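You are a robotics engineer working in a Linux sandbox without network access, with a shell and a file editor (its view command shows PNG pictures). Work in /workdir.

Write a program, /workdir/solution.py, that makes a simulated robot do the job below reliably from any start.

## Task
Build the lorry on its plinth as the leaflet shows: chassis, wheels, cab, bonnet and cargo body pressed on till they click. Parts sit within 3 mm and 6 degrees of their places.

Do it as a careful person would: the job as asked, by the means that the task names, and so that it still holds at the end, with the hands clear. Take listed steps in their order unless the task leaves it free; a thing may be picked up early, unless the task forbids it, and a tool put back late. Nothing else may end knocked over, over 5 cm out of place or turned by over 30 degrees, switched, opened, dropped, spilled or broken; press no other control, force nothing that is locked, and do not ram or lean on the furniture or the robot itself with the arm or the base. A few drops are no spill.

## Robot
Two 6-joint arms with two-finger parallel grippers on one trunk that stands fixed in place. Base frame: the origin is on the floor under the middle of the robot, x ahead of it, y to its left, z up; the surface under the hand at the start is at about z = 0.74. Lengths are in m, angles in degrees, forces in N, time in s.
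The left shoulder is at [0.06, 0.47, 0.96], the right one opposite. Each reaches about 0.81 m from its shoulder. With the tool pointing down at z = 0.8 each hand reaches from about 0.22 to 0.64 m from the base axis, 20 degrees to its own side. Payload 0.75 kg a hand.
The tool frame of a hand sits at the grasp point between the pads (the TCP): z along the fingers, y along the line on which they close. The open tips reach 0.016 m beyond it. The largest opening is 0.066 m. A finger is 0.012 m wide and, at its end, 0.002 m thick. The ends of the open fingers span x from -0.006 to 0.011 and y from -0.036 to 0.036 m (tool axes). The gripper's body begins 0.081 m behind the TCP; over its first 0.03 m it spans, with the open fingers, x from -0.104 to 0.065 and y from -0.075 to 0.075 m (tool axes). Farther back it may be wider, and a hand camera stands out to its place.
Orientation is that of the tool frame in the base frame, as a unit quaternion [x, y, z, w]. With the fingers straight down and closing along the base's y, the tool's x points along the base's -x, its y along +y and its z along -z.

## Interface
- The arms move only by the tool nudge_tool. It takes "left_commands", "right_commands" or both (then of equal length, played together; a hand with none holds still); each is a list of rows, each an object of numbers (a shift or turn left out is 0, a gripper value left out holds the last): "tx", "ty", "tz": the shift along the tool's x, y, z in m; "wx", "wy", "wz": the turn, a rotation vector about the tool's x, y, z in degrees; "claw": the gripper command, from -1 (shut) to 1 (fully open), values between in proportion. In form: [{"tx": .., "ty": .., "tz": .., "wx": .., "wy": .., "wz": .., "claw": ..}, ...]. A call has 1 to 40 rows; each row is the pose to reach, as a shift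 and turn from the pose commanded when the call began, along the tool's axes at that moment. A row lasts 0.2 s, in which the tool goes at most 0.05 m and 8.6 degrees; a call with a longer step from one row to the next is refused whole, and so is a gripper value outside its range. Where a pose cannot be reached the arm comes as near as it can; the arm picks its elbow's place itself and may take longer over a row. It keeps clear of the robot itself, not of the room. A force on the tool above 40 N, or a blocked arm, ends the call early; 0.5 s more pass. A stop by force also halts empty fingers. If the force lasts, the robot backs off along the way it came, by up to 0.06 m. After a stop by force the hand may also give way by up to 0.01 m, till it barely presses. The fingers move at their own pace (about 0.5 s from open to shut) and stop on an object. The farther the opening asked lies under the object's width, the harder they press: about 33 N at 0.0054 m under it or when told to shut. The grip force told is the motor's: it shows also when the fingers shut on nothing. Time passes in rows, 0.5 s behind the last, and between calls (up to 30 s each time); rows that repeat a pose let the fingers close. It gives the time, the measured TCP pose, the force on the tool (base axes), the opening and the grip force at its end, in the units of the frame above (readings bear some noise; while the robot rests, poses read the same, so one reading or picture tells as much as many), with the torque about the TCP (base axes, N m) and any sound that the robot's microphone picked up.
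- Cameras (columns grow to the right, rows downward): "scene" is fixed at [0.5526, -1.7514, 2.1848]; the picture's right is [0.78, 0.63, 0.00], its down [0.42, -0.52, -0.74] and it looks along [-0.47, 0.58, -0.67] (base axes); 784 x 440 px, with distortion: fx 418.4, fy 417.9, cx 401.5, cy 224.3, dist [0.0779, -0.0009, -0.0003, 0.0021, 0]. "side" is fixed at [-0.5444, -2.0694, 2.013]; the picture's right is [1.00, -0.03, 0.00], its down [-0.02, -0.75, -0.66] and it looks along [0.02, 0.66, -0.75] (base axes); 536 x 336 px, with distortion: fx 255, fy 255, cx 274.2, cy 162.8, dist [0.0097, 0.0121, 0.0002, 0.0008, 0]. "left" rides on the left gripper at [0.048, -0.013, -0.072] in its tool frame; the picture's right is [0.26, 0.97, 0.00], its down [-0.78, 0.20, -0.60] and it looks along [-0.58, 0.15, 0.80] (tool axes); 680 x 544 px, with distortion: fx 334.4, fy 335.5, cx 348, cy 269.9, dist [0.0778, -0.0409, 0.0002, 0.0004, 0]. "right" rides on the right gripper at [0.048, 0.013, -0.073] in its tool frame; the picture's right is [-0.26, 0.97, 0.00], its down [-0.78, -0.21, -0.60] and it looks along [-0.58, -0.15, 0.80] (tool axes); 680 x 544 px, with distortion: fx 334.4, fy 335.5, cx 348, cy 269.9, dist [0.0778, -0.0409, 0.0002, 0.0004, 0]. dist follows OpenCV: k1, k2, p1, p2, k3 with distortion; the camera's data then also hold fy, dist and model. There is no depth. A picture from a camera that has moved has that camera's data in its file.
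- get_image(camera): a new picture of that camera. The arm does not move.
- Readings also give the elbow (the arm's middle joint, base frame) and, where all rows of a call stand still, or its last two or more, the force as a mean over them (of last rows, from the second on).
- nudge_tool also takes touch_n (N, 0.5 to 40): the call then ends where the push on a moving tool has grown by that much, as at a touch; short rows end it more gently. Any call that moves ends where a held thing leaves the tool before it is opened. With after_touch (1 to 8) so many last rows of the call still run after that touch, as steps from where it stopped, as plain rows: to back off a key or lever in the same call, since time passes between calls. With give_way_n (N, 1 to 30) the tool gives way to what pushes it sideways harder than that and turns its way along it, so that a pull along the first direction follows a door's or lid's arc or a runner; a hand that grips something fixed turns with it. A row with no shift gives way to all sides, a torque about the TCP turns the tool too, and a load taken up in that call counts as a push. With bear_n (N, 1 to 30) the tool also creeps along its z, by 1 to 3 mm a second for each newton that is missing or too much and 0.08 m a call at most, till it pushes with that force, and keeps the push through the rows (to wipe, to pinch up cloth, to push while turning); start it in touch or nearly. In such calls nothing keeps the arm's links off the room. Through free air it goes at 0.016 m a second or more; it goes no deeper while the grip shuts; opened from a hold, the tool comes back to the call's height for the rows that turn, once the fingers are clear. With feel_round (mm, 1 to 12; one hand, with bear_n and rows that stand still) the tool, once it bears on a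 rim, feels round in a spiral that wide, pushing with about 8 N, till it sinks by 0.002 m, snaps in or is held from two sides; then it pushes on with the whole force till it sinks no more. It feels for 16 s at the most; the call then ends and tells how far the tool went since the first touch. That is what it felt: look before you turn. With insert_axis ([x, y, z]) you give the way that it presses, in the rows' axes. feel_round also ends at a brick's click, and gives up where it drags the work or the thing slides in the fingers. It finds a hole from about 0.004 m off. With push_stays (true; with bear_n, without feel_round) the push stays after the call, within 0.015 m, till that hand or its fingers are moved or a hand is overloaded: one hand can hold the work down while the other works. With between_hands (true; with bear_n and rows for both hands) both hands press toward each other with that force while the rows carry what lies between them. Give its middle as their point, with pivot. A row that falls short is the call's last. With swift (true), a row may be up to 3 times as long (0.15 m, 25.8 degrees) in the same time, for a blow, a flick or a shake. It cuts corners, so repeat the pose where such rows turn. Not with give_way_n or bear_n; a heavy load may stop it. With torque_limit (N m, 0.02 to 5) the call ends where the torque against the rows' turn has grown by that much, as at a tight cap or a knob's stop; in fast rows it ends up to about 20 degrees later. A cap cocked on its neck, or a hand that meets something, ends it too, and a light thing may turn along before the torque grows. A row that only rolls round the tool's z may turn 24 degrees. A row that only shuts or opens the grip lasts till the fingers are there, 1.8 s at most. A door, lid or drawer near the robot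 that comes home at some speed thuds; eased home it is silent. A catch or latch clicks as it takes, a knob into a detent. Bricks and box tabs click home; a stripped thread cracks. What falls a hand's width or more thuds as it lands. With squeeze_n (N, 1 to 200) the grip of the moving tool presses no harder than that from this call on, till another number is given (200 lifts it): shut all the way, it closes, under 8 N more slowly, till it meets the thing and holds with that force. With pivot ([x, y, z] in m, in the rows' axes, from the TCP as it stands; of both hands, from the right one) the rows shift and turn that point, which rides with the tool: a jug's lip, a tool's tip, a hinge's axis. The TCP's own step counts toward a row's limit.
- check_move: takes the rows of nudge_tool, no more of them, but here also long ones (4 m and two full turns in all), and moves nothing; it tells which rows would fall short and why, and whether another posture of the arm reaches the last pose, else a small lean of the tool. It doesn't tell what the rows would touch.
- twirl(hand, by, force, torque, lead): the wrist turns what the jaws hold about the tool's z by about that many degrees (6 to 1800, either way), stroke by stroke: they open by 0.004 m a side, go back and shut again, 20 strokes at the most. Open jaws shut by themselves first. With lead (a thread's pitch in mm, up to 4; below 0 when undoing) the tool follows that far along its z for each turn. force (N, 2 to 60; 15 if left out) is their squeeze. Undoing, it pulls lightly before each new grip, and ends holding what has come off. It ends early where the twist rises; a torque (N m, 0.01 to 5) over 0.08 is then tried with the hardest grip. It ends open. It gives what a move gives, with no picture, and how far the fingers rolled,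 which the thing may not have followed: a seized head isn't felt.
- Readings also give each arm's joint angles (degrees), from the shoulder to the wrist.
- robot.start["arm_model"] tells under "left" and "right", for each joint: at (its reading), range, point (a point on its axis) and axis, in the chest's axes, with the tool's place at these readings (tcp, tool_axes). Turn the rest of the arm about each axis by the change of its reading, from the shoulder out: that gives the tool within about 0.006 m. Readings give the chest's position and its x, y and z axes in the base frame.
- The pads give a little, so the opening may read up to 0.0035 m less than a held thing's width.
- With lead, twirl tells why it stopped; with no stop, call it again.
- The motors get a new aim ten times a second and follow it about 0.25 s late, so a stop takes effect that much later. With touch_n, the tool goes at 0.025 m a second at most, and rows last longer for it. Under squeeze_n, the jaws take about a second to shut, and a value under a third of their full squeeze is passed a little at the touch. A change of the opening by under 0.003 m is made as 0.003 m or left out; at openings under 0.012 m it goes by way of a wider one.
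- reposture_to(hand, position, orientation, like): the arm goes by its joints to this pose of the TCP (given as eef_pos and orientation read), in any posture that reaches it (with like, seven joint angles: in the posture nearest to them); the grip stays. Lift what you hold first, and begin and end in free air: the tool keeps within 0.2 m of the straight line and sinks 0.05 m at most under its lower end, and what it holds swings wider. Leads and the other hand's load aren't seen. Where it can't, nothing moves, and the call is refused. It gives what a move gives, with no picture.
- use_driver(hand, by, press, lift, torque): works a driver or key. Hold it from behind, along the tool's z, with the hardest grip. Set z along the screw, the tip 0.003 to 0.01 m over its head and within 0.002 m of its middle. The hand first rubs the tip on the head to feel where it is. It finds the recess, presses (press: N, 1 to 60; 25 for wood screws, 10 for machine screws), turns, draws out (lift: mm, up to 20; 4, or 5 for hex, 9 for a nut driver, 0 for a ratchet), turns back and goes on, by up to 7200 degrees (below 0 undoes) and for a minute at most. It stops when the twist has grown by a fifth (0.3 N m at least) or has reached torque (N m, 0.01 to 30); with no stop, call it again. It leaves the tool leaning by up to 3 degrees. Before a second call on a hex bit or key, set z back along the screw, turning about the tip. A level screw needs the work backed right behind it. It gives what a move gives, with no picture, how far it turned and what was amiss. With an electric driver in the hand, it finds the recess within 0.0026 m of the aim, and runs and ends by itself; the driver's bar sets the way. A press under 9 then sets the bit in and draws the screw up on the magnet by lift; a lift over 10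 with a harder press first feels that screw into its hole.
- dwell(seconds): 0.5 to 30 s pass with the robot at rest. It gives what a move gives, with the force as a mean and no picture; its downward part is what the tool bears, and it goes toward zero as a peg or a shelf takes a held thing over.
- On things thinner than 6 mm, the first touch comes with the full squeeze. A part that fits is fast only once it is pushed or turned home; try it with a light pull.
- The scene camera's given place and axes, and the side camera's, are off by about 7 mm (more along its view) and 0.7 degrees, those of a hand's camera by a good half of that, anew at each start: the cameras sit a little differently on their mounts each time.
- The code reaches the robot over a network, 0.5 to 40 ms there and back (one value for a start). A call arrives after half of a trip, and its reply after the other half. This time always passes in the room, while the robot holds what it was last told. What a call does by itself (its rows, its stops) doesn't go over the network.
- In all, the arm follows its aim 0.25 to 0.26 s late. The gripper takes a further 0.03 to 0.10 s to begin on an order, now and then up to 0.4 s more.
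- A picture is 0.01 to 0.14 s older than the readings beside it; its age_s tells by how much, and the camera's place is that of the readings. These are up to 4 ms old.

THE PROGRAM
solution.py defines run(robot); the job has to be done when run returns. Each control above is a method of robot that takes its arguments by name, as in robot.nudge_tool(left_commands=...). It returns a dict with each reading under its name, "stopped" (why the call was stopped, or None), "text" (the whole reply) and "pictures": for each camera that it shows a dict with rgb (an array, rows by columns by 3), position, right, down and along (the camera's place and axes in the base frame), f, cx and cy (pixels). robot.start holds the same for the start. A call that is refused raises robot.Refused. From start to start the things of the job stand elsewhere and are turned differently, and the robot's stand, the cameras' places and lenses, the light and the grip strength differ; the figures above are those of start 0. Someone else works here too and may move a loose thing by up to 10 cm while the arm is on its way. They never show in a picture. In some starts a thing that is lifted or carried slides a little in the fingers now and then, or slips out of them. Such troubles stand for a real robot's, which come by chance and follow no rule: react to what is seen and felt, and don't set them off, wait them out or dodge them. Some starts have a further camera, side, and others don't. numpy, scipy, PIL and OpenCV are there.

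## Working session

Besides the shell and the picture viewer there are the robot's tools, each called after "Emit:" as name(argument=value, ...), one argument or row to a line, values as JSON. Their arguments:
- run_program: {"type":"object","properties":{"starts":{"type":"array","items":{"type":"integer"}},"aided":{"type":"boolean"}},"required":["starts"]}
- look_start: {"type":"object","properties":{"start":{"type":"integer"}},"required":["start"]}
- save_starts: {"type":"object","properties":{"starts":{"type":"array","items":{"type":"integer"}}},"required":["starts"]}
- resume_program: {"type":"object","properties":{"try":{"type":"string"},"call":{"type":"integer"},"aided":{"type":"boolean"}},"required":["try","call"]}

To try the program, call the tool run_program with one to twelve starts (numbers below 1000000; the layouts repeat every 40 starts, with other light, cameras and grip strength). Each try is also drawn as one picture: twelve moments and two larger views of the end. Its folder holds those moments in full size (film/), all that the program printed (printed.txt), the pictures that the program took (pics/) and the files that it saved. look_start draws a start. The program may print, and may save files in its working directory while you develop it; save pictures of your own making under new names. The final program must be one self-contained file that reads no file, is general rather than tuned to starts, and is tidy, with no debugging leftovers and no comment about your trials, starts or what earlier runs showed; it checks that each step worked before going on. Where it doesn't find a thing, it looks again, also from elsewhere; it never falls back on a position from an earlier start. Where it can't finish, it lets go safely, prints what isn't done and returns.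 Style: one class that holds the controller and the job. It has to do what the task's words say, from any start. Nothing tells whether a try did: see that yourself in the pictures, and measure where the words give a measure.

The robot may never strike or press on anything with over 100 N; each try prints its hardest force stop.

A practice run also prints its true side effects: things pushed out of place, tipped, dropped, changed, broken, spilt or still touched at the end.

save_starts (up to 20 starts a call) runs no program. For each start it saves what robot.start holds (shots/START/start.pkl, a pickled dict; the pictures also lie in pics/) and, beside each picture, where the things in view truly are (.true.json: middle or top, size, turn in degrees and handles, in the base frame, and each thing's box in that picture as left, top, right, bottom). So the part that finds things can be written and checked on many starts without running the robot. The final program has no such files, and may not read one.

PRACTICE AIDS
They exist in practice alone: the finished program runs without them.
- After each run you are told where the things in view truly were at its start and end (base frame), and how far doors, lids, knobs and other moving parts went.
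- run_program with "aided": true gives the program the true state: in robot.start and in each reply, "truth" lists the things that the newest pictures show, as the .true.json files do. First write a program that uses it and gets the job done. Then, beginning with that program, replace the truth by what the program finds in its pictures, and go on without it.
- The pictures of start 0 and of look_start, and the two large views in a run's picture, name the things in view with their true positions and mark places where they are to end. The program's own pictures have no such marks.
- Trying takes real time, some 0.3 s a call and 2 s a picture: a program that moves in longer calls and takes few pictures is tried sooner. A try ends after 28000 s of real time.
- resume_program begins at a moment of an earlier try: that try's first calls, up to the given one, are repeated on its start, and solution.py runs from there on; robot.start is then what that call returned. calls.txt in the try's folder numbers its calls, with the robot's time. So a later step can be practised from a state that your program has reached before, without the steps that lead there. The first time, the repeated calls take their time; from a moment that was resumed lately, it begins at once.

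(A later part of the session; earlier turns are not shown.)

```bash
cd /workdir && cat src/e_state.py src/f_find.py
```

```text
# ---------------------------------------------------------------- the controller and the job

CALIBRATION = np.radians(np.r_[[1.5, 1, 1, 2.5, 2, 2.5], [0.01, 0.5, 0.5, 0.3, 0.3, 0.01], [0.17] * 3, [0.4] * 3])
VIEW_NOISE = np.array([0.0003] * 3 + [0.001] * 3)
WIDE_FIT = ((20, (10, 6, 4)), (9, (3, 2)), (4, (1.4, 1)))
WIDEST_FIT = ((32, (18, 12, 8)),) + WIDE_FIT
FINE_FIT = ((10, (5, 3, 2)), (4, (1.4, 1)))
# Views of the left mat, mirrored for the right one: offset, direction, distance and the wrist's spin.
MAT_VIEWS = [((0, 0, 0), (0.4, 0, -1), 0.44, 0), ((0, 0, 0), (0.3, -0.4, -1), 0.38, 100), ((0, 0.02, 0), (0.35, 0.2, -1), 0.38, -100),
             ((0.07, 0.05, 0), (0.35, 0, -1), 0.29, 0), ((-0.07, 0.04, 0), (-0.1, 0, -1), 0.29, 0),
             ((0, -0.23, 0), (0.35, -0.55, -1), 0.38, 40)]
LARGE = 0.09
HOVER, LIFT, PICK_PLAY, DROP_PLAY = 0.045, 0.03, 0.005, 0.0
REGRASP_COST = 7
PARK = np.array([0, -22, 118, 0, 80, 0.0])


class Setback(Exception):
    """A step did not go as planned."""


class LorryBuilder:
    """Finds the parts with the hand cameras, and fits them one by one in the leaflet's order."""

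    def __init__(self, robot):
        self.robot = robot
        self.forms = {kind: shape(solids) for kind, solids in kit_solids().items()}
        self.forms.update(blade=shape(finger_solids()[:1]), knuckle=shape(finger_solids()[1:], 0.1))
        for name, side in (('left', 1), ('right', -1)):
            self.forms.update({name + ' mat': shape(mat_solids(side)), name + ' stands': shape(mat_solids(side)[1:], 9)})
        self.table = shape([box((-205, 450), span(800), (-30, 0), 'wood')], 9), pose((0.34, 0, TABLE))
        self.platform = shape([box((-400, 180), span(600), (600, 840), 'finger')], 9), np.eye(4)
        self.leaflet = shape([prism('y', [(215, 0), (400, 0), (400, 275), (350, 275)], -800, 800, 'cream')], 9), pose((0.34, 0, TABLE))
        self.finger_skin = np.vstack([skin(finger_solids()[:1], 3.5), skin(finger_solids()[1:], 10)])
        self.hand_skin = skin(hand_solids(), 14)
        self.hand_corners = (points := self.hand_balls(0.01)[0])[ConvexHull(points).vertices]
        for kind in PINCHES:
            form = self.forms[kind]
            form.aspects, form.rests, form.grasps = aspects(form), rests(form, kind in ROUND), self.grasps(kind)
        self.covariance = np.diag(np.tile(CALIBRATION, 2) ** 2)
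        self.bodies, self.mats, self.plinth, self.sounds = [], [], None, ''
        self.arms = self.left, self.right = [
            Record(name=name, side=side, slot=slot, calibration=np.zeros(18), mount=camera_mount(side), command=None,
                   lag=np.array([[-0.15, -1.5, -0.45, -0.1, -0.3, -0.2], [0.15, -0.05, 0.4, 0.1, 0.2, 0.2]]),
                   claw=1.0, held=None, adrift=True)
            for name, side, slot in (('left', 1, 0), ('right', -1, 18))]
        self.read(robot.start)

    # ------------------------------------------------------------ what is known: arms, cameras and bodies

    def read(self, reply):
        self.reply = reply
        for arm in self.arms:
            arm.reading = pose(reply[arm.name + '_eef_pos'], Rotation.from_quat(reply[arm.name + '_orientation']).as_matrix())
            arm.q, arm.width = joints_for(arm.side, arm.reading), reply[arm.name + '_gripper_width']

    def misreading(self, arm, q):
        return np.degrees(arm.calibration[:6] + arm.calibration[6:12] * gravity_load(arm.side, q))

    def tool(self, arm, q=None):
        """Where the tool truly is at a reading."""
        q = arm.q if q is None else q
        return forward(arm.side, q + self.misreading(arm, q)).tool

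    def joints(self, arm, T):
        """The reading at which the tool truly is at T."""
        q = joints_for(arm.side, T)
        return q - self.misreading(arm, q)

    def add_body(self, kind):
        body = Record(kind=kind, form=self.forms[kind], slot=len(self.covariance), parent=None, T=np.eye(4),
                      found=False, fitted=False, score=0.0, seen=0)
        self.covariance = block_diag(self.covariance, np.eye(6))
        self.bodies.append(body)
        return body

    def doubt(self, body, millimetres, degrees):
        """Restarts a body's uncertainty, in its parent's axes."""
        k = slice(body.slot, body.slot + 6)
        self.covariance[k], self.covariance[:, k] = 0, 0
        self.covariance[k, k] = np.diag(np.r_[np.ones(3) * millimetres / 1000, np.radians(np.ones(3) * degrees)] ** 2)

    def where(self, body):
        if body.parent is None:
            return body.T
        return (self.plinth.T if body.parent is self.plinth else self.tool(body.parent)) @ body.T

    def middle(self, body):
        return apply(self.where(body), centre(body.form))

    def attach(self, body, parent):
        """Lets a body ride on an arm, on the plinth or on nothing from now on."""
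        T = self.where(body)
        body.parent, body.T = parent, np.eye(4)
        body.T = inverse(self.where(body)) @ T
        for arm in self.arms:
            arm.held = body if arm is parent else None if arm.held is body else arm.held

    def items(self, but=()):
        return [(b.form, self.where(b)) for b in self.bodies if b.found and not any(b is other for other in but)]

    def correct(self, change):
        for arm in self.arms:
            arm.calibration += change[arm.slot:arm.slot + 18]
        for body in self.bodies:
            pivot = pose(apply(body.T, centre(body.form)))
            body.T = pivot @ step(change[body.slot:body.slot + 6]) @ inverse(pivot) @ body.T

    # ------------------------------------------------------------ looking

    def look(self, arm):
        picture = self.robot.get_image(camera=arm.name)['pictures'][arm.name]
        u, _, v = np.linalg.svd(np.array([picture[axis] for axis in ('right', 'down', 'along')], float).T)
        view = develop(picture)
        view.arm, view.opening, view.error = arm, arm.width, np.zeros(6)
        view.q = joints_for(arm.side, pose(picture['position'], u @ v) @ inverse(arm.mount))
        view.cast[1:] = np.median(view.tones[-100:-40, np.r_[10:60, -60:-10]], (0, 1))[1:] - TONES[PAINTS.index('finger'), 1:]
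        return view

    def camera(self, view):
        return self.tool(view.arm, view.q) @ step(view.error) @ view.arm.mount @ step(view.arm.calibration[12:])

    def scene(self, view, column=0, size=0):
        """All that a view shows, in the camera's axes, and (with size) how it moves there as the state changes."""
        arm, to_camera = view.arm, inverse(self.camera(view))
        tool = inverse(arm.mount @ step(arm.calibration[12:]))
        items, owners = [(self.table[0], to_camera @ self.table[1])], [None]
        for flip in (1, -1):
            finger = tool @ pose(Y * flip * view.opening / 2, np.diag([1, flip, 1]))
            items += [(self.forms['blade'], finger), (self.forms['knuckle'], finger)]
            owners += [arm, None]
        for body in self.bodies:
            if body.found:
                items.append((body.form, tool @ body.T if body.parent is arm else to_camera @ self.where(body)))
                owners.append(body)
        if not size:
            return items, owners
        on_hand = np.zeros((6, size))
        on_hand[:, arm.slot + 12:arm.slot + 18] = -np.eye(6)
        in_room = on_hand - adjoint(to_camera) @ self.arm_rates(arm, view.q, size)
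        in_room[:, column:column + 6] = -adjoint(tool)
        rates = []
        for owner, (_, T) in zip(owners, items):
            rates.append(on_hand if owner is arm or owner is None or owner.parent is arm else in_room)
            while owner is not None and owner is not arm:
                own = np.zeros((6, size))
                if hasattr(owner, 'form'):
                    T = T @ inverse(owner.T)
                    own[:, owner.slot:owner.slot + 6] = adjoint(T @ pose(apply(owner.T, centre(owner.form))))
                else:
                    own = adjoint(to_camera) @ self.arm_rates(owner, owner.q, size)
                rates[-1], owner = rates[-1] + own, getattr(owner, 'parent', None)
        return items, owners, rates

    def arm_rates(self, arm, q, size):
        chain, rates = forward(arm.side, q + self.misreading(arm, q)), np.zeros((6, size))
        twists = np.c_[np.cross(chain.points, chain.axes), chain.axes].T
        rates[:, arm.slot:arm.slot + 12] = np.c_[twists, twists * gravity_load(arm.side, q)]
        return rates

    def balance(self, view):
        """Takes the picture's exposure and colour cast from the surfaces that should show in it."""
        uv = pixel_grid((0, 0), view.size, 16)
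        paint = cast(self.scene(view)[0], np.zeros(3), sight(view, uv)).paint
        known = np.isin(paint, [PAINTS.index(name) for name in ('mat', 'slate', 'olive', 'tan')]) & usable(view, uv)
        if known.sum() > 30:
            view.cast = np.median(sample(view.tones, uv[known]) - TONES[paint[known]], 0)

    def edge_terms(self, views, reach, only):
        """For each view and thing in it: its edge points' candidates, and how they move with the state."""
        terms, first = [], len(self.covariance)
        for k, view in enumerate(views):
            items, owners, rates = self.scene(view, first + 6 * k, first + 6 * len(views))
            chosen = [i for i, owner in enumerate(owners) if owner is not None and (only is None or owner is only)]
            edges = outline(view, items, chosen, 3.0)
            if len(edges.uv):
                offsets, merits = edge_candidates(view, edges, reach)
                motion = edge_rates(view, edges)
                terms += [Record(owner=owners[i], offsets=offsets[m], merits=merits[m], motion=motion[m], rates=rates[i], heed=1.0)
                          for i, m in ((i, edges.item == i) for i in chosen) if m.any()]
        return terms

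    def adjust(self, views, schedule=FINE_FIT, only=None):
        """Fits the arms' calibration and all poses, or only one body's pose, to the edges in the views."""
        first = len(self.covariance)
        prior = block_diag(self.covariance, np.diag(np.tile(VIEW_NOISE, len(views)) ** 2))
        moved = np.concatenate([np.zeros(first)] + [view.error for view in views])
        free = np.arange(len(prior)) if only is None else only.slot + np.arange(6)
        information = np.linalg.inv(prior[np.ix_(free, free)])
        for reach, blurs in schedule:
            for view in views if only is None else ():
                self.balance(view)
            terms, change = self.edge_terms(views, reach, only), np.zeros(len(prior))
            for blur in np.repeat(blurs, 3):
                matrix, pull = information.copy(), -information @ moved[free]
                for term in terms:
                    aim, term.trust = assign(term.offsets, term.merits, term.motion @ (term.rates @ change), blur)
                    weights = term.trust * np.clip(term.trust.mean() * 6 - 1.2, 0.02, 1) / blur ** 2 / (1 + len(aim) / 80)
                    rates, weighted = term.rates[:, free], term.motion.T * weights
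                    matrix += rates.T @ (weighted @ term.motion @ rates)
                    pull += rates.T @ (weighted @ aim)
                change[free] = np.linalg.solve(matrix, pull)
            self.correct(change)
            moved += change
            for view, error in zip(views, moved[first:].reshape(-1, 6)):
                view.error = error.copy()
        if only is None:
            self.covariance = np.linalg.inv(matrix)[:first, :first]
        for body in self.bodies if only is None else [only]:
            trust = np.concatenate([np.zeros(0)] + [term.trust for term in terms if term.owner is body])
            body.seen, body.score = len(trust), trust.sum() / (len(trust) + 1)

    def observe(self, arm, schedule=FINE_FIT):
        for k in range(arm.slot, arm.slot + 6):
            self.covariance[k, k] += np.radians(0.025) ** 2
        view = self.look(arm)
        self.adjust([view], schedule)
        return view

    # ------------------------------------------------------------ finding things

    def match_slab(self, view, body, paint, around, radius):
        """The place near a point where a flat rectangular body covers the most of its colour in a view."""
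        cell, half = 0.005, np.linalg.norm(body.form.high[:2]) + 0.005
        count, inner = 2 * int((half + radius) / cell) + 1, 2 * int(half / cell) + 1
        ground = (pixel_grid((0, 0), (count, count), 1) - count // 2) * cell + around[:2]
        points = apply(inverse(self.camera(view)), np.c_[ground, np.full(len(ground), TABLE + 0.01)])
        uv = pixels(view, points)
        seen = sample(view.tones, uv.reshape(count, count, 2)).reshape(-1, 3)
        hit = cast(self.scene(view)[0][1:5], np.zeros(3), unit(points))
        chroma = np.linalg.norm((seen - view.cast - TONES[PAINTS.index(paint)])[:, 1:], axis=1)
        votes = np.clip((0.16 - chroma) * 20, -1, 1) * (usable(view, uv) & (hit.item < 0) & (points[:, 2] > 0.05))
        best = None
        for yaw in np.arange(-12, 13, 1.5):
            local = np.abs((pixel_grid((0, 0), (inner, inner), 1) - inner // 2) * cell @ turn(Z, yaw)[:2, :2])
            beyond = (local - body.form.high[:2]).max(1)
            template = np.where(beyond < 0, 0.3 + (beyond > -0.025), -1.0 * (beyond < 0.02))
            scores = cv2.matchTemplate(np.float32(votes).reshape(count, -1), np.float32(template).reshape(inner, -1), cv2.TM_CCORR)
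            _, score, _, at = cv2.minMaxLoc(scores)
            if best is None or score > best[0]:
                best = score, pose(np.r_[around[:2] + (np.array(at) - len(scores) // 2) * cell, TABLE], turn(Z, yaw))
        return best[1]

    def refit(self, views, schedule):
        """Calibrates the views' arms afresh on the mats and the plinth."""
        cameras = [self.camera(view) for view in views]
        for view, camera in zip(views, cameras):
            k = slice(view.arm.slot, view.arm.slot + 18)
            view.arm.calibration[:], self.covariance[k], self.covariance[:, k] = 0, 0, 0
            self.covariance[k, k] = np.diag(CALIBRATION ** 2)
            view.error = gap(self.tool(view.arm, view.q), camera @ inverse(view.arm.mount))
        for body in self.bodies:
            self.doubt(body, (40, 40, 0.1), (0.02, 0.02, 5))
        self.adjust(views, schedule)

    def find_mat(self, arm):
        """Looks at an arm's mat from several sides, which also shows how far the arm's readings are off."""
        mat, views, mirror = self.add_body(arm.name + ' mat'), [], np.array([1, arm.side, 1])
        target = np.array([0.44, 0.06 + 0.28 * arm.side, TABLE])
        for offset, along, distance, turned in MAT_VIEWS:
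            self.face(arm, target + offset * mirror, along * mirror, distance, turned)
            view = self.look(arm)
            place = self.match_slab(view, mat, 'mat', target, 0.16 if not views else 0.07 if len(views) < 3 else 0.02)
            if not views:
                mat.T, mat.found = place, True
            tool = self.tool(arm, view.q)
            view.error = gap(tool, mat.T @ inverse(place) @ tool) * (len(views) < 3)
            views.append(view)
            if len(views) <= 3:
                self.refit(views, WIDEST_FIT)
            target = mat.T[:3, 3]
            self.table, self.leaflet = ((form, pose((target[0], 0, TABLE))) for form, _ in (self.table, self.leaflet))
        self.refit(views, WIDE_FIT)
        self.mats.append(mat)
        self.park(arm)
        return views

    def survey(self):
        """Finds the mats and the plinth; returns the views."""
        for arm in self.arms:
            self.park(arm)
        views = self.find_mat(self.left)
        self.mats[0].found = False
        views += self.find_mat(self.right)
        self.mats[0].found = True
        self.plinth = self.add_body('plinth')
        between = (self.mats[0].T + self.mats[1].T)[:3, 3] / 2
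        self.plinth.T, self.plinth.found = self.match_slab(views[len(MAT_VIEWS) - 1], self.plinth, 'slate', between, 0.05), True
        self.refit(views, WIDEST_FIT)
        return views

    def ground(self, places):
        """The height of the table, mat or plinth at each of many places."""
        height = np.full(len(places), TABLE)
        for slab, thickness in [(mat, 0.008) for mat in self.mats] + [(self.plinth, 0.0117)]:
            over = (np.abs((places[:, :2] - slab.T[:2, 3]) @ slab.T[:2, :2]) < slab.form.high[:2]).all(1)
            height[over] = TABLE + thickness
        return height

    def mask(self, view, body=None):
        """Notes where a view shows bare backdrop, or strikes one more body out of that."""
        rays = sight(view, pixel_grid((0, 0), view.size, 2))
        items, owners = self.scene(view)
        if body:
            view.open &= cast([item for item, owner in zip(items, owners) if owner is body], np.zeros(3), rays).item < 0
            return
        hit = cast(items + [(self.leaflet[0], inverse(self.camera(view)) @ self.leaflet[1])], np.zeros(3), rays)
        view.open = np.isin(hit.item, [0] + [k for k, owner in enumerate(owners) if any(owner is slab for slab in self.mats + [self.plinth])])
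        view.backdrop = np.maximum(plausibility(view, hit.paint, 1.7) + 0.8, -2.6)

    def guesses(self, body, looks, places):
        """The likeliest ways in which a part lies at one of the places, by the colours in the views."""
        form, random, count = body.form, np.random.default_rng(0), 12000
        turns, heights = map(np.array, zip(*form.rests))
        leans = int(form.size < LARGE)

        def poses(g):
            """Rows of x, y, yaw, rest and whether it leans on a slab's edge, as middles and turns."""
            rest, arm = g[:, 3].astype(int), 0.3 * form.size * g[:, 4:]
            levels = np.array([self.ground(g[:, :2] + arm * way) for way in ((0, 1), (0, -1), (-1, 0), (1, 0))])
            lean = Rotation.from_rotvec(np.c_[(levels[::2] - levels[1::2]).T * 2 / form.size, np.zeros(len(g))]).as_matrix()
            return np.c_[g[:, :2], levels.mean(0) + heights[rest]], lean @ about(Z, g[:, 2]) @ turns[rest]

        points = np.c_[places, self.ground(places) + 0.012]
        hints = [sample(cv2.blur(maps.max(0), (5, 5)), pixels(view, apply(inverse(camera), points))[:, None] / 2).ravel()
                 for view, maps, camera in looks]
        odds = np.mean(hints, 0) ** 2 + 1e-4
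        g = np.c_[places[random.choice(len(places), count, p=odds / odds.sum())], random.uniform(0, 360, count),
                  random.integers(0, len(turns), count), random.integers(0, 1 + leans, count)]
        for detail, keep, jitter in ((30, 120, 0.12), (60, 60, 0.06), (60, 30, 0.03), (150, 16, 0.015), (150, 12, 0.008), (150, 5 + 3 * leans, 0)):
            middles, turned = poses(g)
            order = np.argsort(-sum(support(*look, form, middles, turned, detail) for look in looks) * (1 + 0.12 * (g[:, 3] == 0)))
            g = g[order[distinct(body.kind, form.size, middles[order], turned[order], keep)]]
            if jitter:
                spread = np.array([form.size, form.size, 110, 0, 0]) * jitter
                g = np.vstack([g, np.c_[g[:, :4], leans - g[:, 4]]] + [g + random.normal(size=g.shape) * spread for _ in range(30)])
        return [pose(middle, R) @ pose(-centre(form)) for middle, R in zip(*poses(g))]

    def rate(self, body, looks, T):
        """Fits a part from a guessed pose, and rates the result by its colours and edges."""
        body.parent, body.T, body.found, large = None, T, True, body.form.size > LARGE
        self.doubt(body, *(((6, 6, 0.1), (0.05, 0.05, 6)) if large else ((4, 4, 2), (5, 5, 8))))
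        self.adjust([look[0] for look in looks], WIDE_FIT if large else FINE_FIT, only=body)
        colours = sum(coverage(view, maps, body.form, inverse(camera) @ body.T) for view, maps, camera in looks) / 12
        rating = max(colours, 0) * min(body.score / 0.55, 1) + (body.score - 0.3) * body.seen
        return Record(rating=rating * (1 + 0.02 * body.T[2, 2]), colours=colours, score=body.score, seen=body.seen, T=body.T)

    def identify(self, body, views, places=None, T=None):
        """Finds how a part lies, at one of the places or near a pose; returns the ratings of all distinct ways."""
        form, looks = body.form, [(view, evidence(view, body.form), self.camera(view)) for view in views]
        fits = [self.rate(body, looks, guess) for guess in ([T] if places is None else self.guesses(body, looks, places))]
        best = max(fits, key=lambda fit: fit.rating).T
        if places is not None:
            middle, variants = apply(best, centre(form)), best[:3, :3] @ QUARTER_TURNS
            variants = variants[(variants[:, 2] @ np.array([R[2] for R, _ in form.rests]).T).max(1) > 0.85]
            middles = np.tile(middle, (len(variants), 1))
            colours = sum(support(*look, form, middles, variants) for look in looks)
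            likely = [k for k in np.argsort(-colours) if colours[k] > 0.6 * colours.max() or variants[k, 2, 2] > 0.85]
            turns = np.concatenate([[best[:3, :3]], variants[likely]])
            for k in distinct(body.kind, form.size, np.zeros((len(turns), 3)), turns, 8)[1:]:
                fits.append(self.rate(body, looks, pose(middle, turns[k]) @ pose(-centre(form))))
        fits.sort(key=lambda fit: -fit.rating)
        poses = np.array([fit.T @ pose(centre(form)) for fit in fits])
        body.T, body.score, body.seen = fits[0].T, fits[0].score, fits[0].seen
        self.doubt(body, (2, 2, 1.5), (3, 3, 4))
        return [fits[k] for k in distinct(body.kind, form.size, poses[:, :3, 3], poses[:, :3, :3], 4)]

    def places(self, around, radius):
        """Points near a place where a loose part may lie."""
        grid = pixel_grid(around[:2] - radius, around[:2] + radius, 0.004)
        local = [(grid - mat.T[:2, 3]) @ mat.T[:2, :2] for mat in self.mats]
        return grid[(local[0][:, 0] > -0.195) & (local[0][:, 0] < 0.19) & (local[0][:, 1] < 0.27) & (local[1][:, 1] > -0.27)]

    def find_parts(self, views):
        """Finds the parts of the leaflet's steps on and around the mats, the large ones first."""
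        self.parts = [self.add_body(kind) for kind, *_ in STEPS]
        for view in views:
            self.mask(view)
        self.log = {}
        for index in FINDING_ORDER:
            body, side = self.parts[index], int(index in ON_RIGHT_MAT)
            mat, own = self.mats[side], [view for view in views if view.arm is self.arms[side]]
            if index in STANDS:
                self.log[index] = self.identify(body, own, T=mat.T @ pose(np.array(STANDS[index][0]) / 1000, turn(X, STANDS[index][1])))
            else:
                self.log[index] = self.identify(body, own, self.places(mat.T[:3, 3], 0.26))
            for view in views:
                self.mask(view, body)
```

```bash
cd /workdir && cat src/g_move.py src/h_plan.py src/i_job.py
```

```text
    # ------------------------------------------------------------ moving

    def play(self, tracks, **options):
        """Sends (arm, commanded poses) tracks in step; tells whether they ran to their end."""
        for begin in range(0, max(len(poses) for _, poses in tracks), 40):
            end, rows = min(begin + 40, max(len(poses) for _, poses in tracks)), {}
            for arm, poses in tracks:
                poses = [poses[min(k, len(poses) - 1)] for k in range(begin, end)]
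                shifts = [gap(arm.command, T) * ([1] * 3 + [180 / np.pi] * 3) for T in poses]
                rows[arm.name + '_commands'] = [dict(zip(('tx', 'ty', 'tz', 'wx', 'wy', 'wz'), map(float, v)), claw=arm.claw)
                                                for v in shifts]
                arm.command = poses[-1]
            self.read(self.robot.nudge_tool(**rows, **options))
            self.sounds += ' '.join(line for line in self.reply['text'].splitlines() if 'click' in line)
            if 'now the measured one' in self.reply['text'] or self.reply['stopped']:
                for arm, _ in tracks:
                    arm.command, arm.adrift = arm.reading, True
                return not self.reply['stopped']
        return True

    def lead(self, arm, q, drift):
        """How far the command has to lead soft joints that drift up (1), down (-1) or not at all."""
        falling, rising = arm.lag[:, None] - np.array([[[0, 0.85, 0.2, 0.2, 0.2, 0]], [[0, 0.3, 0.2, 0.2, 0.2, 0]]]) * gravity_load(arm.side, q)
        return (rising + falling) / 2 + drift * (rising - falling) / 2

    def track(self, arm, waypoints, pace):
        """Commanded poses that take the readings through the waypoints, and the joints' drift at the end."""
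        path = [arm.q]
        for q in waypoints:
            line = np.linspace(path[-1], q, 9)
            tools = forward(arm.side, line).tool
            strides = np.array([gap(A, B) for A, B in zip(tools, tools[1:])]).reshape(-1, 2, 3)
            path += list(np.linspace(path[-1], q, int(8 * (np.linalg.norm(strides, axis=2) / [0.032, 0.11]).max() / pace) + 2)[1:])
        drifts = [np.zeros(6)]
        for change in np.diff(path, axis=0):
            drifts.append(np.clip(drifts[-1] + change / 0.1, -1, 1))
        path, drifts = np.array(path[1:] + path[-1:] * 2), np.array(drifts[1:] + drifts[-1:] + drifts[:1])
        return self.bridged(arm.command, forward(arm.side, path + self.lead(arm, path, drifts)).tool), drifts[-2]

    @staticmethod
    def bridged(start, poses):
        """The poses, with others in between wherever a row would be too long."""
        rows = [start]
        for T in poses:
            last, v = rows[-1], gap(rows[-1], T)
            count = int(max(np.linalg.norm(v[:3]) / 0.048, np.linalg.norm(v[3:]) / 0.145)) + 1
            rows += [last @ step(v * k / count) for k in range(1, count + 1)]
        return rows[1:]

    def follow(self, arm, waypoints, pace=1.0, learn=True):
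        poses, drift = self.track(arm, waypoints, pace)
        if not self.play([(arm, poses)]):
            raise Setback(self.reply['stopped'])
        if learn:
            arm.lag += 0.3 * np.clip(waypoints[-1] - arm.q, -0.4, 0.4) * np.array([drift == -1, drift == 1])

    def line(self, arm, T, start=None):
        """Waypoints of the straight way to T."""
        start = self.tool(arm) if start is None else start
        v = gap(start, T)
        count = int(np.linalg.norm(v[:3]) / 0.012) + 1
        return list(self.joints(arm, np.array([start @ step(v * k / count) for k in range(1, count + 1)])))

    def settle(self, arm, T, within=0.0007):
        """Goes straight to a pose nearby, and corrects until the readings agree."""
        for _ in range(4):
            error = gap(self.tool(arm), T)
            if np.linalg.norm(error[:3]) < within and np.linalg.norm(error[3:]) < within * 12:
                return
            self.follow(arm, self.line(arm, T), 0.4)

    def open_to(self, arm, width, **options):
        arm.claw = float(np.clip(2 * width / FULL_OPENING - 1, -1, 1))
        return self.play([(arm, [arm.command] * 2)], **options)

    def park(self, arm):
        """Takes an arm out of the way; there, an absolute move makes its commanded pose known again."""
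        if arm.command is not None and np.abs(arm.q - PARK).max() > 4:
            self.travel(arm, PARK)
        if arm.adrift:
            arm.command, arm.adrift = forward(arm.side, PARK).tool, False
            self.read(self.robot.reposture_to(hand=arm.name, position=arm.command[:3, 3].tolist(), like=np.insert(PARK, 2, 0).tolist(),
                                              orientation=Rotation.from_matrix(arm.command[:3, :3]).as_quat().tolist()))

    # ------------------------------------------------------------ keeping clear

    def obstacles(self, but=()):
        return [self.table, self.platform, self.leaflet] + self.items(but)

    def hand_balls(self, width):
        """The hand as balls in the tool's axes; they grow with the distance from the fingertips."""
        finger = self.finger_skin + Y * width / 2
        points = np.vstack([finger, finger * [1, -1, 1], self.hand_skin])
        return points, np.interp(-points[:, 2], [0.0, 0.04, 0.1], [0, 0.002, 0.006])

    def room(self, arm, q, width, items, limit=0.008, load=None):
        """The least gap between the items and an arm, with a load (shape, pose in the hand), at each of many readings."""
        chain = forward(arm.side, q + self.misreading(arm, q))
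        points, radii = self.hand_balls(width)
        if load:
            extra = apply(load[1], load[0].points[load[0].lottery < 0.25])
            points, radii = np.vstack([points, extra]), np.r_[radii, np.zeros(len(extra))]
        forearms = pose(chain.points[:, 2], chain.axes[:, 3, :, None] * -arm.side * Z)
        return np.minimum(clearance(items, chain.tool, points, radii, limit),
                          clearance(items, forearms, np.linspace(0 * Z, FOREARM * Z, 8), 0.04, limit))

    def travel(self, arm, q):
        """Goes to a reading by the lowest route that is clear, lifting the arm from the shoulder as far as needed."""
        items, load = self.obstacles([arm.held]), arm.held and (arm.held.form, arm.held.T)
        best = None
        for height in (0, 0.05, 0.1, 0.16, 0.22):
            top = max(self.tool(arm)[2, 3], self.tool(arm, q)[2, 3]) + height
            route = [arm.q] + [self.raised(arm, end, top) for end in (arm.q, q) if height] + [q]
            path = np.vstack([np.linspace(a, b, int(np.abs(b - a).max() / 3) + 2) for a, b in zip(route, route[1:])])
            gaps = self.room(arm, path, arm.width, items, 0.025, load)
            tips = self.tool(arm, path)[:, :3, 3]
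            wanted = np.minimum(*[gaps[k] - 0.002 + 0.15 * np.linalg.norm(tips - tips[k], axis=1) for k in (0, -1)])
            spare = (gaps - np.minimum(wanted, 0.024)).min()
            if best is None or spare > best[0]:
                best = spare, gaps.min() - min(gaps[0], gaps[-1], 0.002), route
            if spare > 0:
                break
        if best[1] < -0.001:
            raise Setback('no clear way')
        self.follow(arm, best[2][1:])

    def raised(self, arm, q, level):
        """A reading with the tool above where it is at q: straight above as far as it reaches, then from the shoulder."""
        T = self.tool(arm, q)
        for share in (1, 0.7, 0.4, 0):
            higher = self.joints(arm, pose(Z * share * (level - T[2, 3])) @ T)
            if joint_room(higher) > -3 and np.abs(higher - q).max() < 50:
                break
        reach = np.hypot(T[0, 3] - 0.06, T[1, 3] - 0.47 * arm.side)
        return higher - np.eye(6)[1] * np.degrees((1 - share) * (level - T[2, 3]) / reach)

    def face(self, arm, target, along, distance, turned=0.0):
        """Travels so that the camera looks at a point, as nearly along a direction and from a distance as it can."""
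        lens = pose(rotation=turn(X, 16))
        directions = [unit(turn(axis, lean) @ along) for axis in (X, Y, X + Y, X - Y) for lean in (-30, -15, 15, 30)] + [unit(along)]
        tools, costs = [], []
        for direction in directions:
            aimed = Rotation.align_vectors([direction], [Z])[0].as_matrix()
            for scale in (1, 0.8, 1.25):
                tools += [pose(target - direction * distance * scale, aimed @ turn(Z, roll)) @ inverse(arm.mount @ lens)
                          for roll in range(0, 360, 15)]
                costs += [(1 - direction @ unit(along)) * 2500 + abs(scale - 1) * 300] * 24
        q = self.joints(arm, np.array(tools))
        costs = costs + 0.7 * np.abs(q[:, 3]) + 0.5 * np.abs(q[:, 5] - turned) + 1e4 * (joint_room(q) < 4)
        items, load = self.obstacles([arm.held]), arm.held and (arm.held.form, arm.held.T)
        for some in np.array_split(np.argsort(costs)[:(costs < 1e4).sum()], 20):
            clear = some[self.room(arm, q[some], arm.width, items, 0.03, load) > 0.029] if len(some) else some
            if len(clear):
                return self.travel(arm, q[clear[0]])
        raise Setback('no place to look from')

    # ------------------------------------------------------------ choosing grasps

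    def grasps(self, kind):
        """All tool poses, in a part's axes, that pinch it and touch it nowhere else."""
        form, rows = self.forms[kind], []
        for point, axis, width, cost in PINCHES[kind]:
            turns = about(axis, np.arange(0, 360, 7.5)) @ np.array([np.cross(axis, -Z), axis, -Z]).T
            turns = np.concatenate([turns, turns @ turn(Z, 180)])
            tools, width = pose(np.array(point) / 1000 - turns @ PINCH_POINT, turns), width / 1000
            for opening, back in ((width + 0.002, 0), (width + 0.009, 0), (width + 0.009, 0.012), (width + 0.009, 0.025)):
                points, radii = self.hand_balls(min(opening, FULL_OPENING))
                tools = tools[clearance([(form, np.eye(4))], tools, points - Z * back, radii / 2, 0.001) > 0]
            rows += [(T, width, cost) for T in tools]
        tools, widths, costs = map(np.array, zip(*rows))
        spins = np.arange(0, 360, 15 if kind in ROUND else 180 if kind in REVERSIBLE else 360)
        return Record(tools=tools, widths=widths, costs=costs, twins=pose(rotation=about(Z, spins)))

    def awkwardness(self, arm, tools, lift):
        """A cost for each of many grasping poses, from the joints' limits, the tool's slant and the table."""
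        costs = np.full(tools.shape[:-2], np.inf)
        wrist = tools[..., :3, 3] - tools[..., :3, 2] * HAND - [0.06, 0.47 * arm.side, 0.96]
        above = (tools[..., 2, 2] < 0.2) & (np.linalg.norm(wrist, axis=-1) < UPPER_ARM + FOREARM)
        above[above] = tools[above][:, 2, 3] + (tools[above][:, 2, :3] @ self.hand_corners.T).min(-1) > TABLE
        tools = tools[above]
        q = joints_for(arm.side, np.stack([tools, pose(lift) @ tools, tools @ pose(-Z * HOVER)])) - np.degrees(arm.calibration[:6])
        margins = np.minimum(q - JOINT_LOW, JOINT_HIGH - q).min(0)
        strain = (np.exp(-np.maximum(margins, 0) / [8, 8, 18, 15, 10, 10]) * [1, 1, 2, 1, 1.5, 1]).sum(-1)
        costs[above] = np.where(margins.min(-1) > 0, strain + 2 * (1 + tools[:, 2, 2]), np.inf)
        return costs

    def ratings(self, arm, body, T, lift, play):
        """For each grasp of a part posed at T: its cost, and the like-looking turn of the part that it needs."""
        grasps, items = body.form.grasps, self.obstacles([body])
        tools = T @ grasps.twins @ grasps.tools[:, None]
        costs, checked = self.awkwardness(arm, tools, lift), np.zeros(tools.shape[:2], bool)
        rows = np.arange(len(costs))
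        for _ in range(6):
            twin = costs.argmin(1)
            due = np.isfinite(costs[rows, twin]) & ~checked[rows, twin]
            for width in set(grasps.widths[due]):
                k = np.flatnonzero(due & (grasps.widths == width))
                at = tools[k, twin[k]]
                way = np.stack([at, pose(lift / 3) @ at] + [at @ pose(-Z * back) for back in (0.015, 0.03, HOVER)], 1)
                gaps = self.room(arm, self.joints(arm, way.reshape(-1, 4, 4)), opening_for(width, play), items, 0.006)
                gaps = gaps.reshape(len(k), -1).min(1)
                costs[k, twin[k]] += np.where(gaps > 0, 3 * (1 - gaps / 0.006) ** 2, np.inf)
                checked[k, twin[k]] = True
        costs[~checked] = np.inf
        return Record(costs=costs.min(1), twins=grasps.twins[costs.argmin(1)])

    def best_grasp(self, body, starts, ends):
        """The cheapest grasp of either arm, given both arms' ratings at the start and at the end."""
        grasps = body.form.grasps
        totals = np.array([start.costs + end.costs + grasps.costs for start, end in zip(starts, ends)])
        a, k = np.unravel_index(totals.argmin(), totals.shape)
        return Record(cost=totals[a, k], arm=self.arms[a], tool=grasps.tools[k], width=grasps.widths[k],
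                      start=starts[a].twins[k], end=ends[a].twins[k], stop=None)

    def free_spots(self, body):
        """A few level places, well within an arm's reach, with room to set a part down."""
        grid, radius = pixel_grid((0.28, -0.56), (0.6, 0.6), 0.02), body.form.size / 2
        levels = np.array([self.ground(grid + way * radius * 0.8) for way in unit(pixel_grid((-1, -1), (2, 2), 1))])
        points = np.c_[grid, levels[0] + 0.017]
        others = [(other.form, self.where(other)) for other in self.parts if other.found and other is not body]
        stands = [(self.forms[arm.name + ' stands'], mat.T) for arm, mat in zip(self.arms, self.mats)]
        gaps = clearance(others + stands, pose(points), np.zeros((1, 3)), radius, 0.05)
        inside = np.abs(grid[:, 0] - self.table[1][0, 3]) < 0.17 - radius
        good = (np.ptp(levels, axis=0) == 0) & (levels[0] < TABLE + 0.01) & (gaps > 0.004) & inside
        spots = []
        for arm in self.arms:
            worth = np.where(good, gaps - 0.25 * np.abs(np.hypot(grid[:, 0] - 0.06, grid[:, 1] - 0.47 * arm.side) - 0.4), -np.inf)
            worth[grid[:, 1] * arm.side < 0] = -np.inf
            while np.isfinite(worth.max()) and len(spots) < 4 + 4 * (arm is self.right):
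                spots.append(points[worth.argmax()] - Z * 0.017)
                worth[np.linalg.norm(grid - spots[-1][:2], axis=1) < 0.06] = -np.inf
        return spots

    def plan(self, body, goal, lift):
        """The grasp that takes a part to its goal or, where there is none, to a better way of lying on the table."""
        form, grasps = body.form, body.form.grasps
        starts = [self.ratings(arm, body, self.where(body), Z * LIFT, PICK_PLAY) for arm in self.arms]
        ends = [self.ratings(arm, body, goal, lift, DROP_PLAY) for arm in self.arms]
        best = self.best_grasp(body, starts, ends)
        if best.cost < REGRASP_COST:
            return best
        stops = np.array([pose(spot + Z * height, turn(Z, yaw) @ R) @ pose(-centre(form)) for spot in self.free_spots(body)
                          for R, height in form.rests for yaw in range(0, 360, 360 if body.kind in ROUND and abs(R[2, 2]) > 0.9 else 15)])
        if not len(stops):
            return best
        twins = grasps.twins[::1 + 2 * (body.kind in ROUND)]
        at = [np.array([self.awkwardness(arm, stop @ twins @ grasps.tools[:, None], Z * LIFT).min(1) for stop in stops]) + grasps.costs
              for arm in self.arms]
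        first, second = (np.min([(a + rating.costs).min(1) for a, rating in zip(at, both)], 0) for both in (starts, ends))
        detour = 40 - 10 * stops[:, 2, 2]
        totals = first + np.minimum(second, detour)
        for k in np.argsort(totals)[:10]:
            if totals[k] + REGRASP_COST / 2 >= best.cost:
                break
            drops, picks = ([self.ratings(arm, body, stops[k], Z * LIFT, play) for arm in self.arms] for play in (DROP_PLAY, PICK_PLAY))
            option = self.best_grasp(body, starts, drops)
            option.cost += min(self.best_grasp(body, picks, ends).cost, detour[k]) + REGRASP_COST / 2
            if option.cost < best.cost:
                best, best.stop = option, stops[k]
        return best

    # ------------------------------------------------------------ handling parts

    def goal(self, index):
        """A part's place on the plinth, reckoned from the part that carries it."""
        nominal = [pose(np.array(place) / 1000, turn(X, angle)) for _, place, angle, _ in STEPS]
        carrier = 15 if index > 15 else CARRIERS.get(STEPS[index][0], 0)
        return self.parts[carrier].T @ inverse(nominal[carrier]) @ nominal[index] if index else nominal[0]

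    def widest(self, arm, body, T, width, play):
        """The widest opening, up to some play, with which the fingers clear all but a part on their way to T."""
        q = self.joints(arm, T @ pose(np.outer([0, 0.012, 0.025, HOVER], -Z)))
        for share in (1, 0.7, 0.5, 0.35, 0.2):
            opening = opening_for(width, play * share)
            if self.room(arm, q, opening, self.obstacles([body] * (share < 0.6))).min() > 0.002 * share:
                break
        return opening

    def shake(self, body, millimetres, degrees):
        """Adds to a body's uncertainty."""
        k = np.arange(6) + body.slot
        self.covariance[k, k] += np.r_[np.ones(3) * millimetres / 1000, np.radians(np.ones(3) * degrees)] ** 2

    def pick(self, body, grasp):
        arm, body.T = grasp.arm, body.T @ grasp.start
        self.open_to(arm, self.widest(arm, body, body.T @ grasp.tool, grasp.width, 0.012))
        self.travel(arm, self.joints(arm, body.T @ grasp.tool @ pose(-Z * HOVER)))
        self.doubt(body, (3, 3, 1), (2, 2, 4))
        self.observe(arm, WIDE_FIT)
        for back in (0.02, 0):
            self.settle(arm, body.T @ grasp.tool @ pose(-Z * back), 0.0015)
            self.observe(arm)
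        self.settle(arm, body.T @ grasp.tool, 0.0015)
        self.open_to(arm, 0)
        if abs(arm.width - grasp.width + 0.0015) > 0.004:
            raise Setback('the fingers missed the ' + body.kind)
        self.attach(body, arm)
        error = gap(inverse(body.T), grasp.tool) * [1, 0, 1, 0, 1, 0]
        body.T = inverse(grasp.tool @ inverse(step(error)))
        self.follow(arm, self.line(arm, pose(Z * LIFT) @ self.tool(arm)), 0.4)

    def inspect(self, arm):
        """Looks how the part sits in the hand now."""
        self.doubt(arm.held, (2, 0.4, 2), (1.5, 4, 1.5))
        self.observe(arm, WIDE_FIT)

    def let_go(self, arm, parent, width):
        body = arm.held
        opening = self.widest(arm, body, self.tool(arm), width, 0.006)
        self.attach(body, parent)
        self.open_to(arm, opening)
        self.follow(arm, self.line(arm, self.tool(arm) @ pose(-Z * HOVER)), 0.4)

    def bear(self, arm, way, force, rows=10, **options):
        """Pushes along a way given in the room."""
        axis = (way @ self.tool(arm)[:3, :3]).round(4).tolist()
        self.play([(arm, [arm.command] * rows)], bear_n=force, insert_axis=axis, **options)

    def offset(self, body, goal):
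        return gap(self.plinth.T @ goal, self.where(body))

    def insert(self, index, grasp):
        arm, body, depth = grasp.arm, self.parts[index], STEPS[index][3] / 1000

        def target(height):
            return self.plinth.T @ self.goal(index) @ grasp.end @ pose(Z * height) @ inverse(body.T)

        def height():
            return self.offset(body, self.goal(index) @ grasp.end)[2]

        self.travel(arm, self.joints(arm, target(depth + 0.015)))
        self.inspect(arm)
        for _ in range(2):
            self.settle(arm, target(depth + 0.003), 0.0005)
            self.observe(arm)
        self.note('before', self.offset(body, self.goal(index) @ grasp.end))
        self.follow(arm, self.line(arm, target(-0.001)), 0.12, learn=False)
        self.note('down', self.offset(body, self.goal(index) @ grasp.end))
        self.shake(body, (1, 0.2, 1), (1, 2, 1))
        self.observe(arm)
        self.note('seen', self.offset(body, self.goal(index) @ grasp.end))
        way = -(self.plinth.T @ self.goal(index))[:3, 2]
        if height() > max(depth - 0.004, 0.004):
            self.bear(arm, way, 8, 2, feel_round=4)
            self.note('felt', self.offset(body, self.goal(index) @ grasp.end))
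        if body.kind in CLICKING and index < 16:
            self.sounds = ''
            for force in (8, 14, 20, 28):
                self.bear(arm, way, force, 15)
                self.note(f'pressed {force} {self.sounds}', self.offset(body, self.goal(index) @ grasp.end))
                if self.sounds:
                    break
            self.shake(self.plinth, (3, 3, 0), (0, 0, 2))
        self.shake(body, (1, 0.2, 1), (1, 2, 1))
        self.observe(arm, WIDE_FIT)
        self.note('seen', self.offset(body, self.goal(index) @ grasp.end))
        self.let_go(arm, self.plinth, grasp.width)
        self.doubt(body, 1, 1)
        self.observe(arm)
        self.note('result', self.offset(body, self.goal(index) @ grasp.end))
        body.T = body.T @ inverse(grasp.end)
        self.follow(arm, [self.raised(arm, arm.q, self.tool(arm)[2, 3] + 0.05)])

    def fit(self, index):
        body, goal = self.parts[index], self.plinth.T @ self.goal(index)
        grasp = self.plan(body, goal, goal[:3, 2] * (STEPS[index][3] / 1000 + 0.015))
        self.note(f'plan {grasp.arm.name} {grasp.cost:.1f} {grasp.stop is not None}', gap(np.eye(4), grasp.tool))
        if not np.isfinite(grasp.cost) or grasp.stop is not None:
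            raise Setback('no direct grasp')
        for arm in self.arms:
            if arm is not grasp.arm or arm.adrift:
                self.park(arm)
        self.pick(body, grasp)
        self.insert(index, grasp)
```

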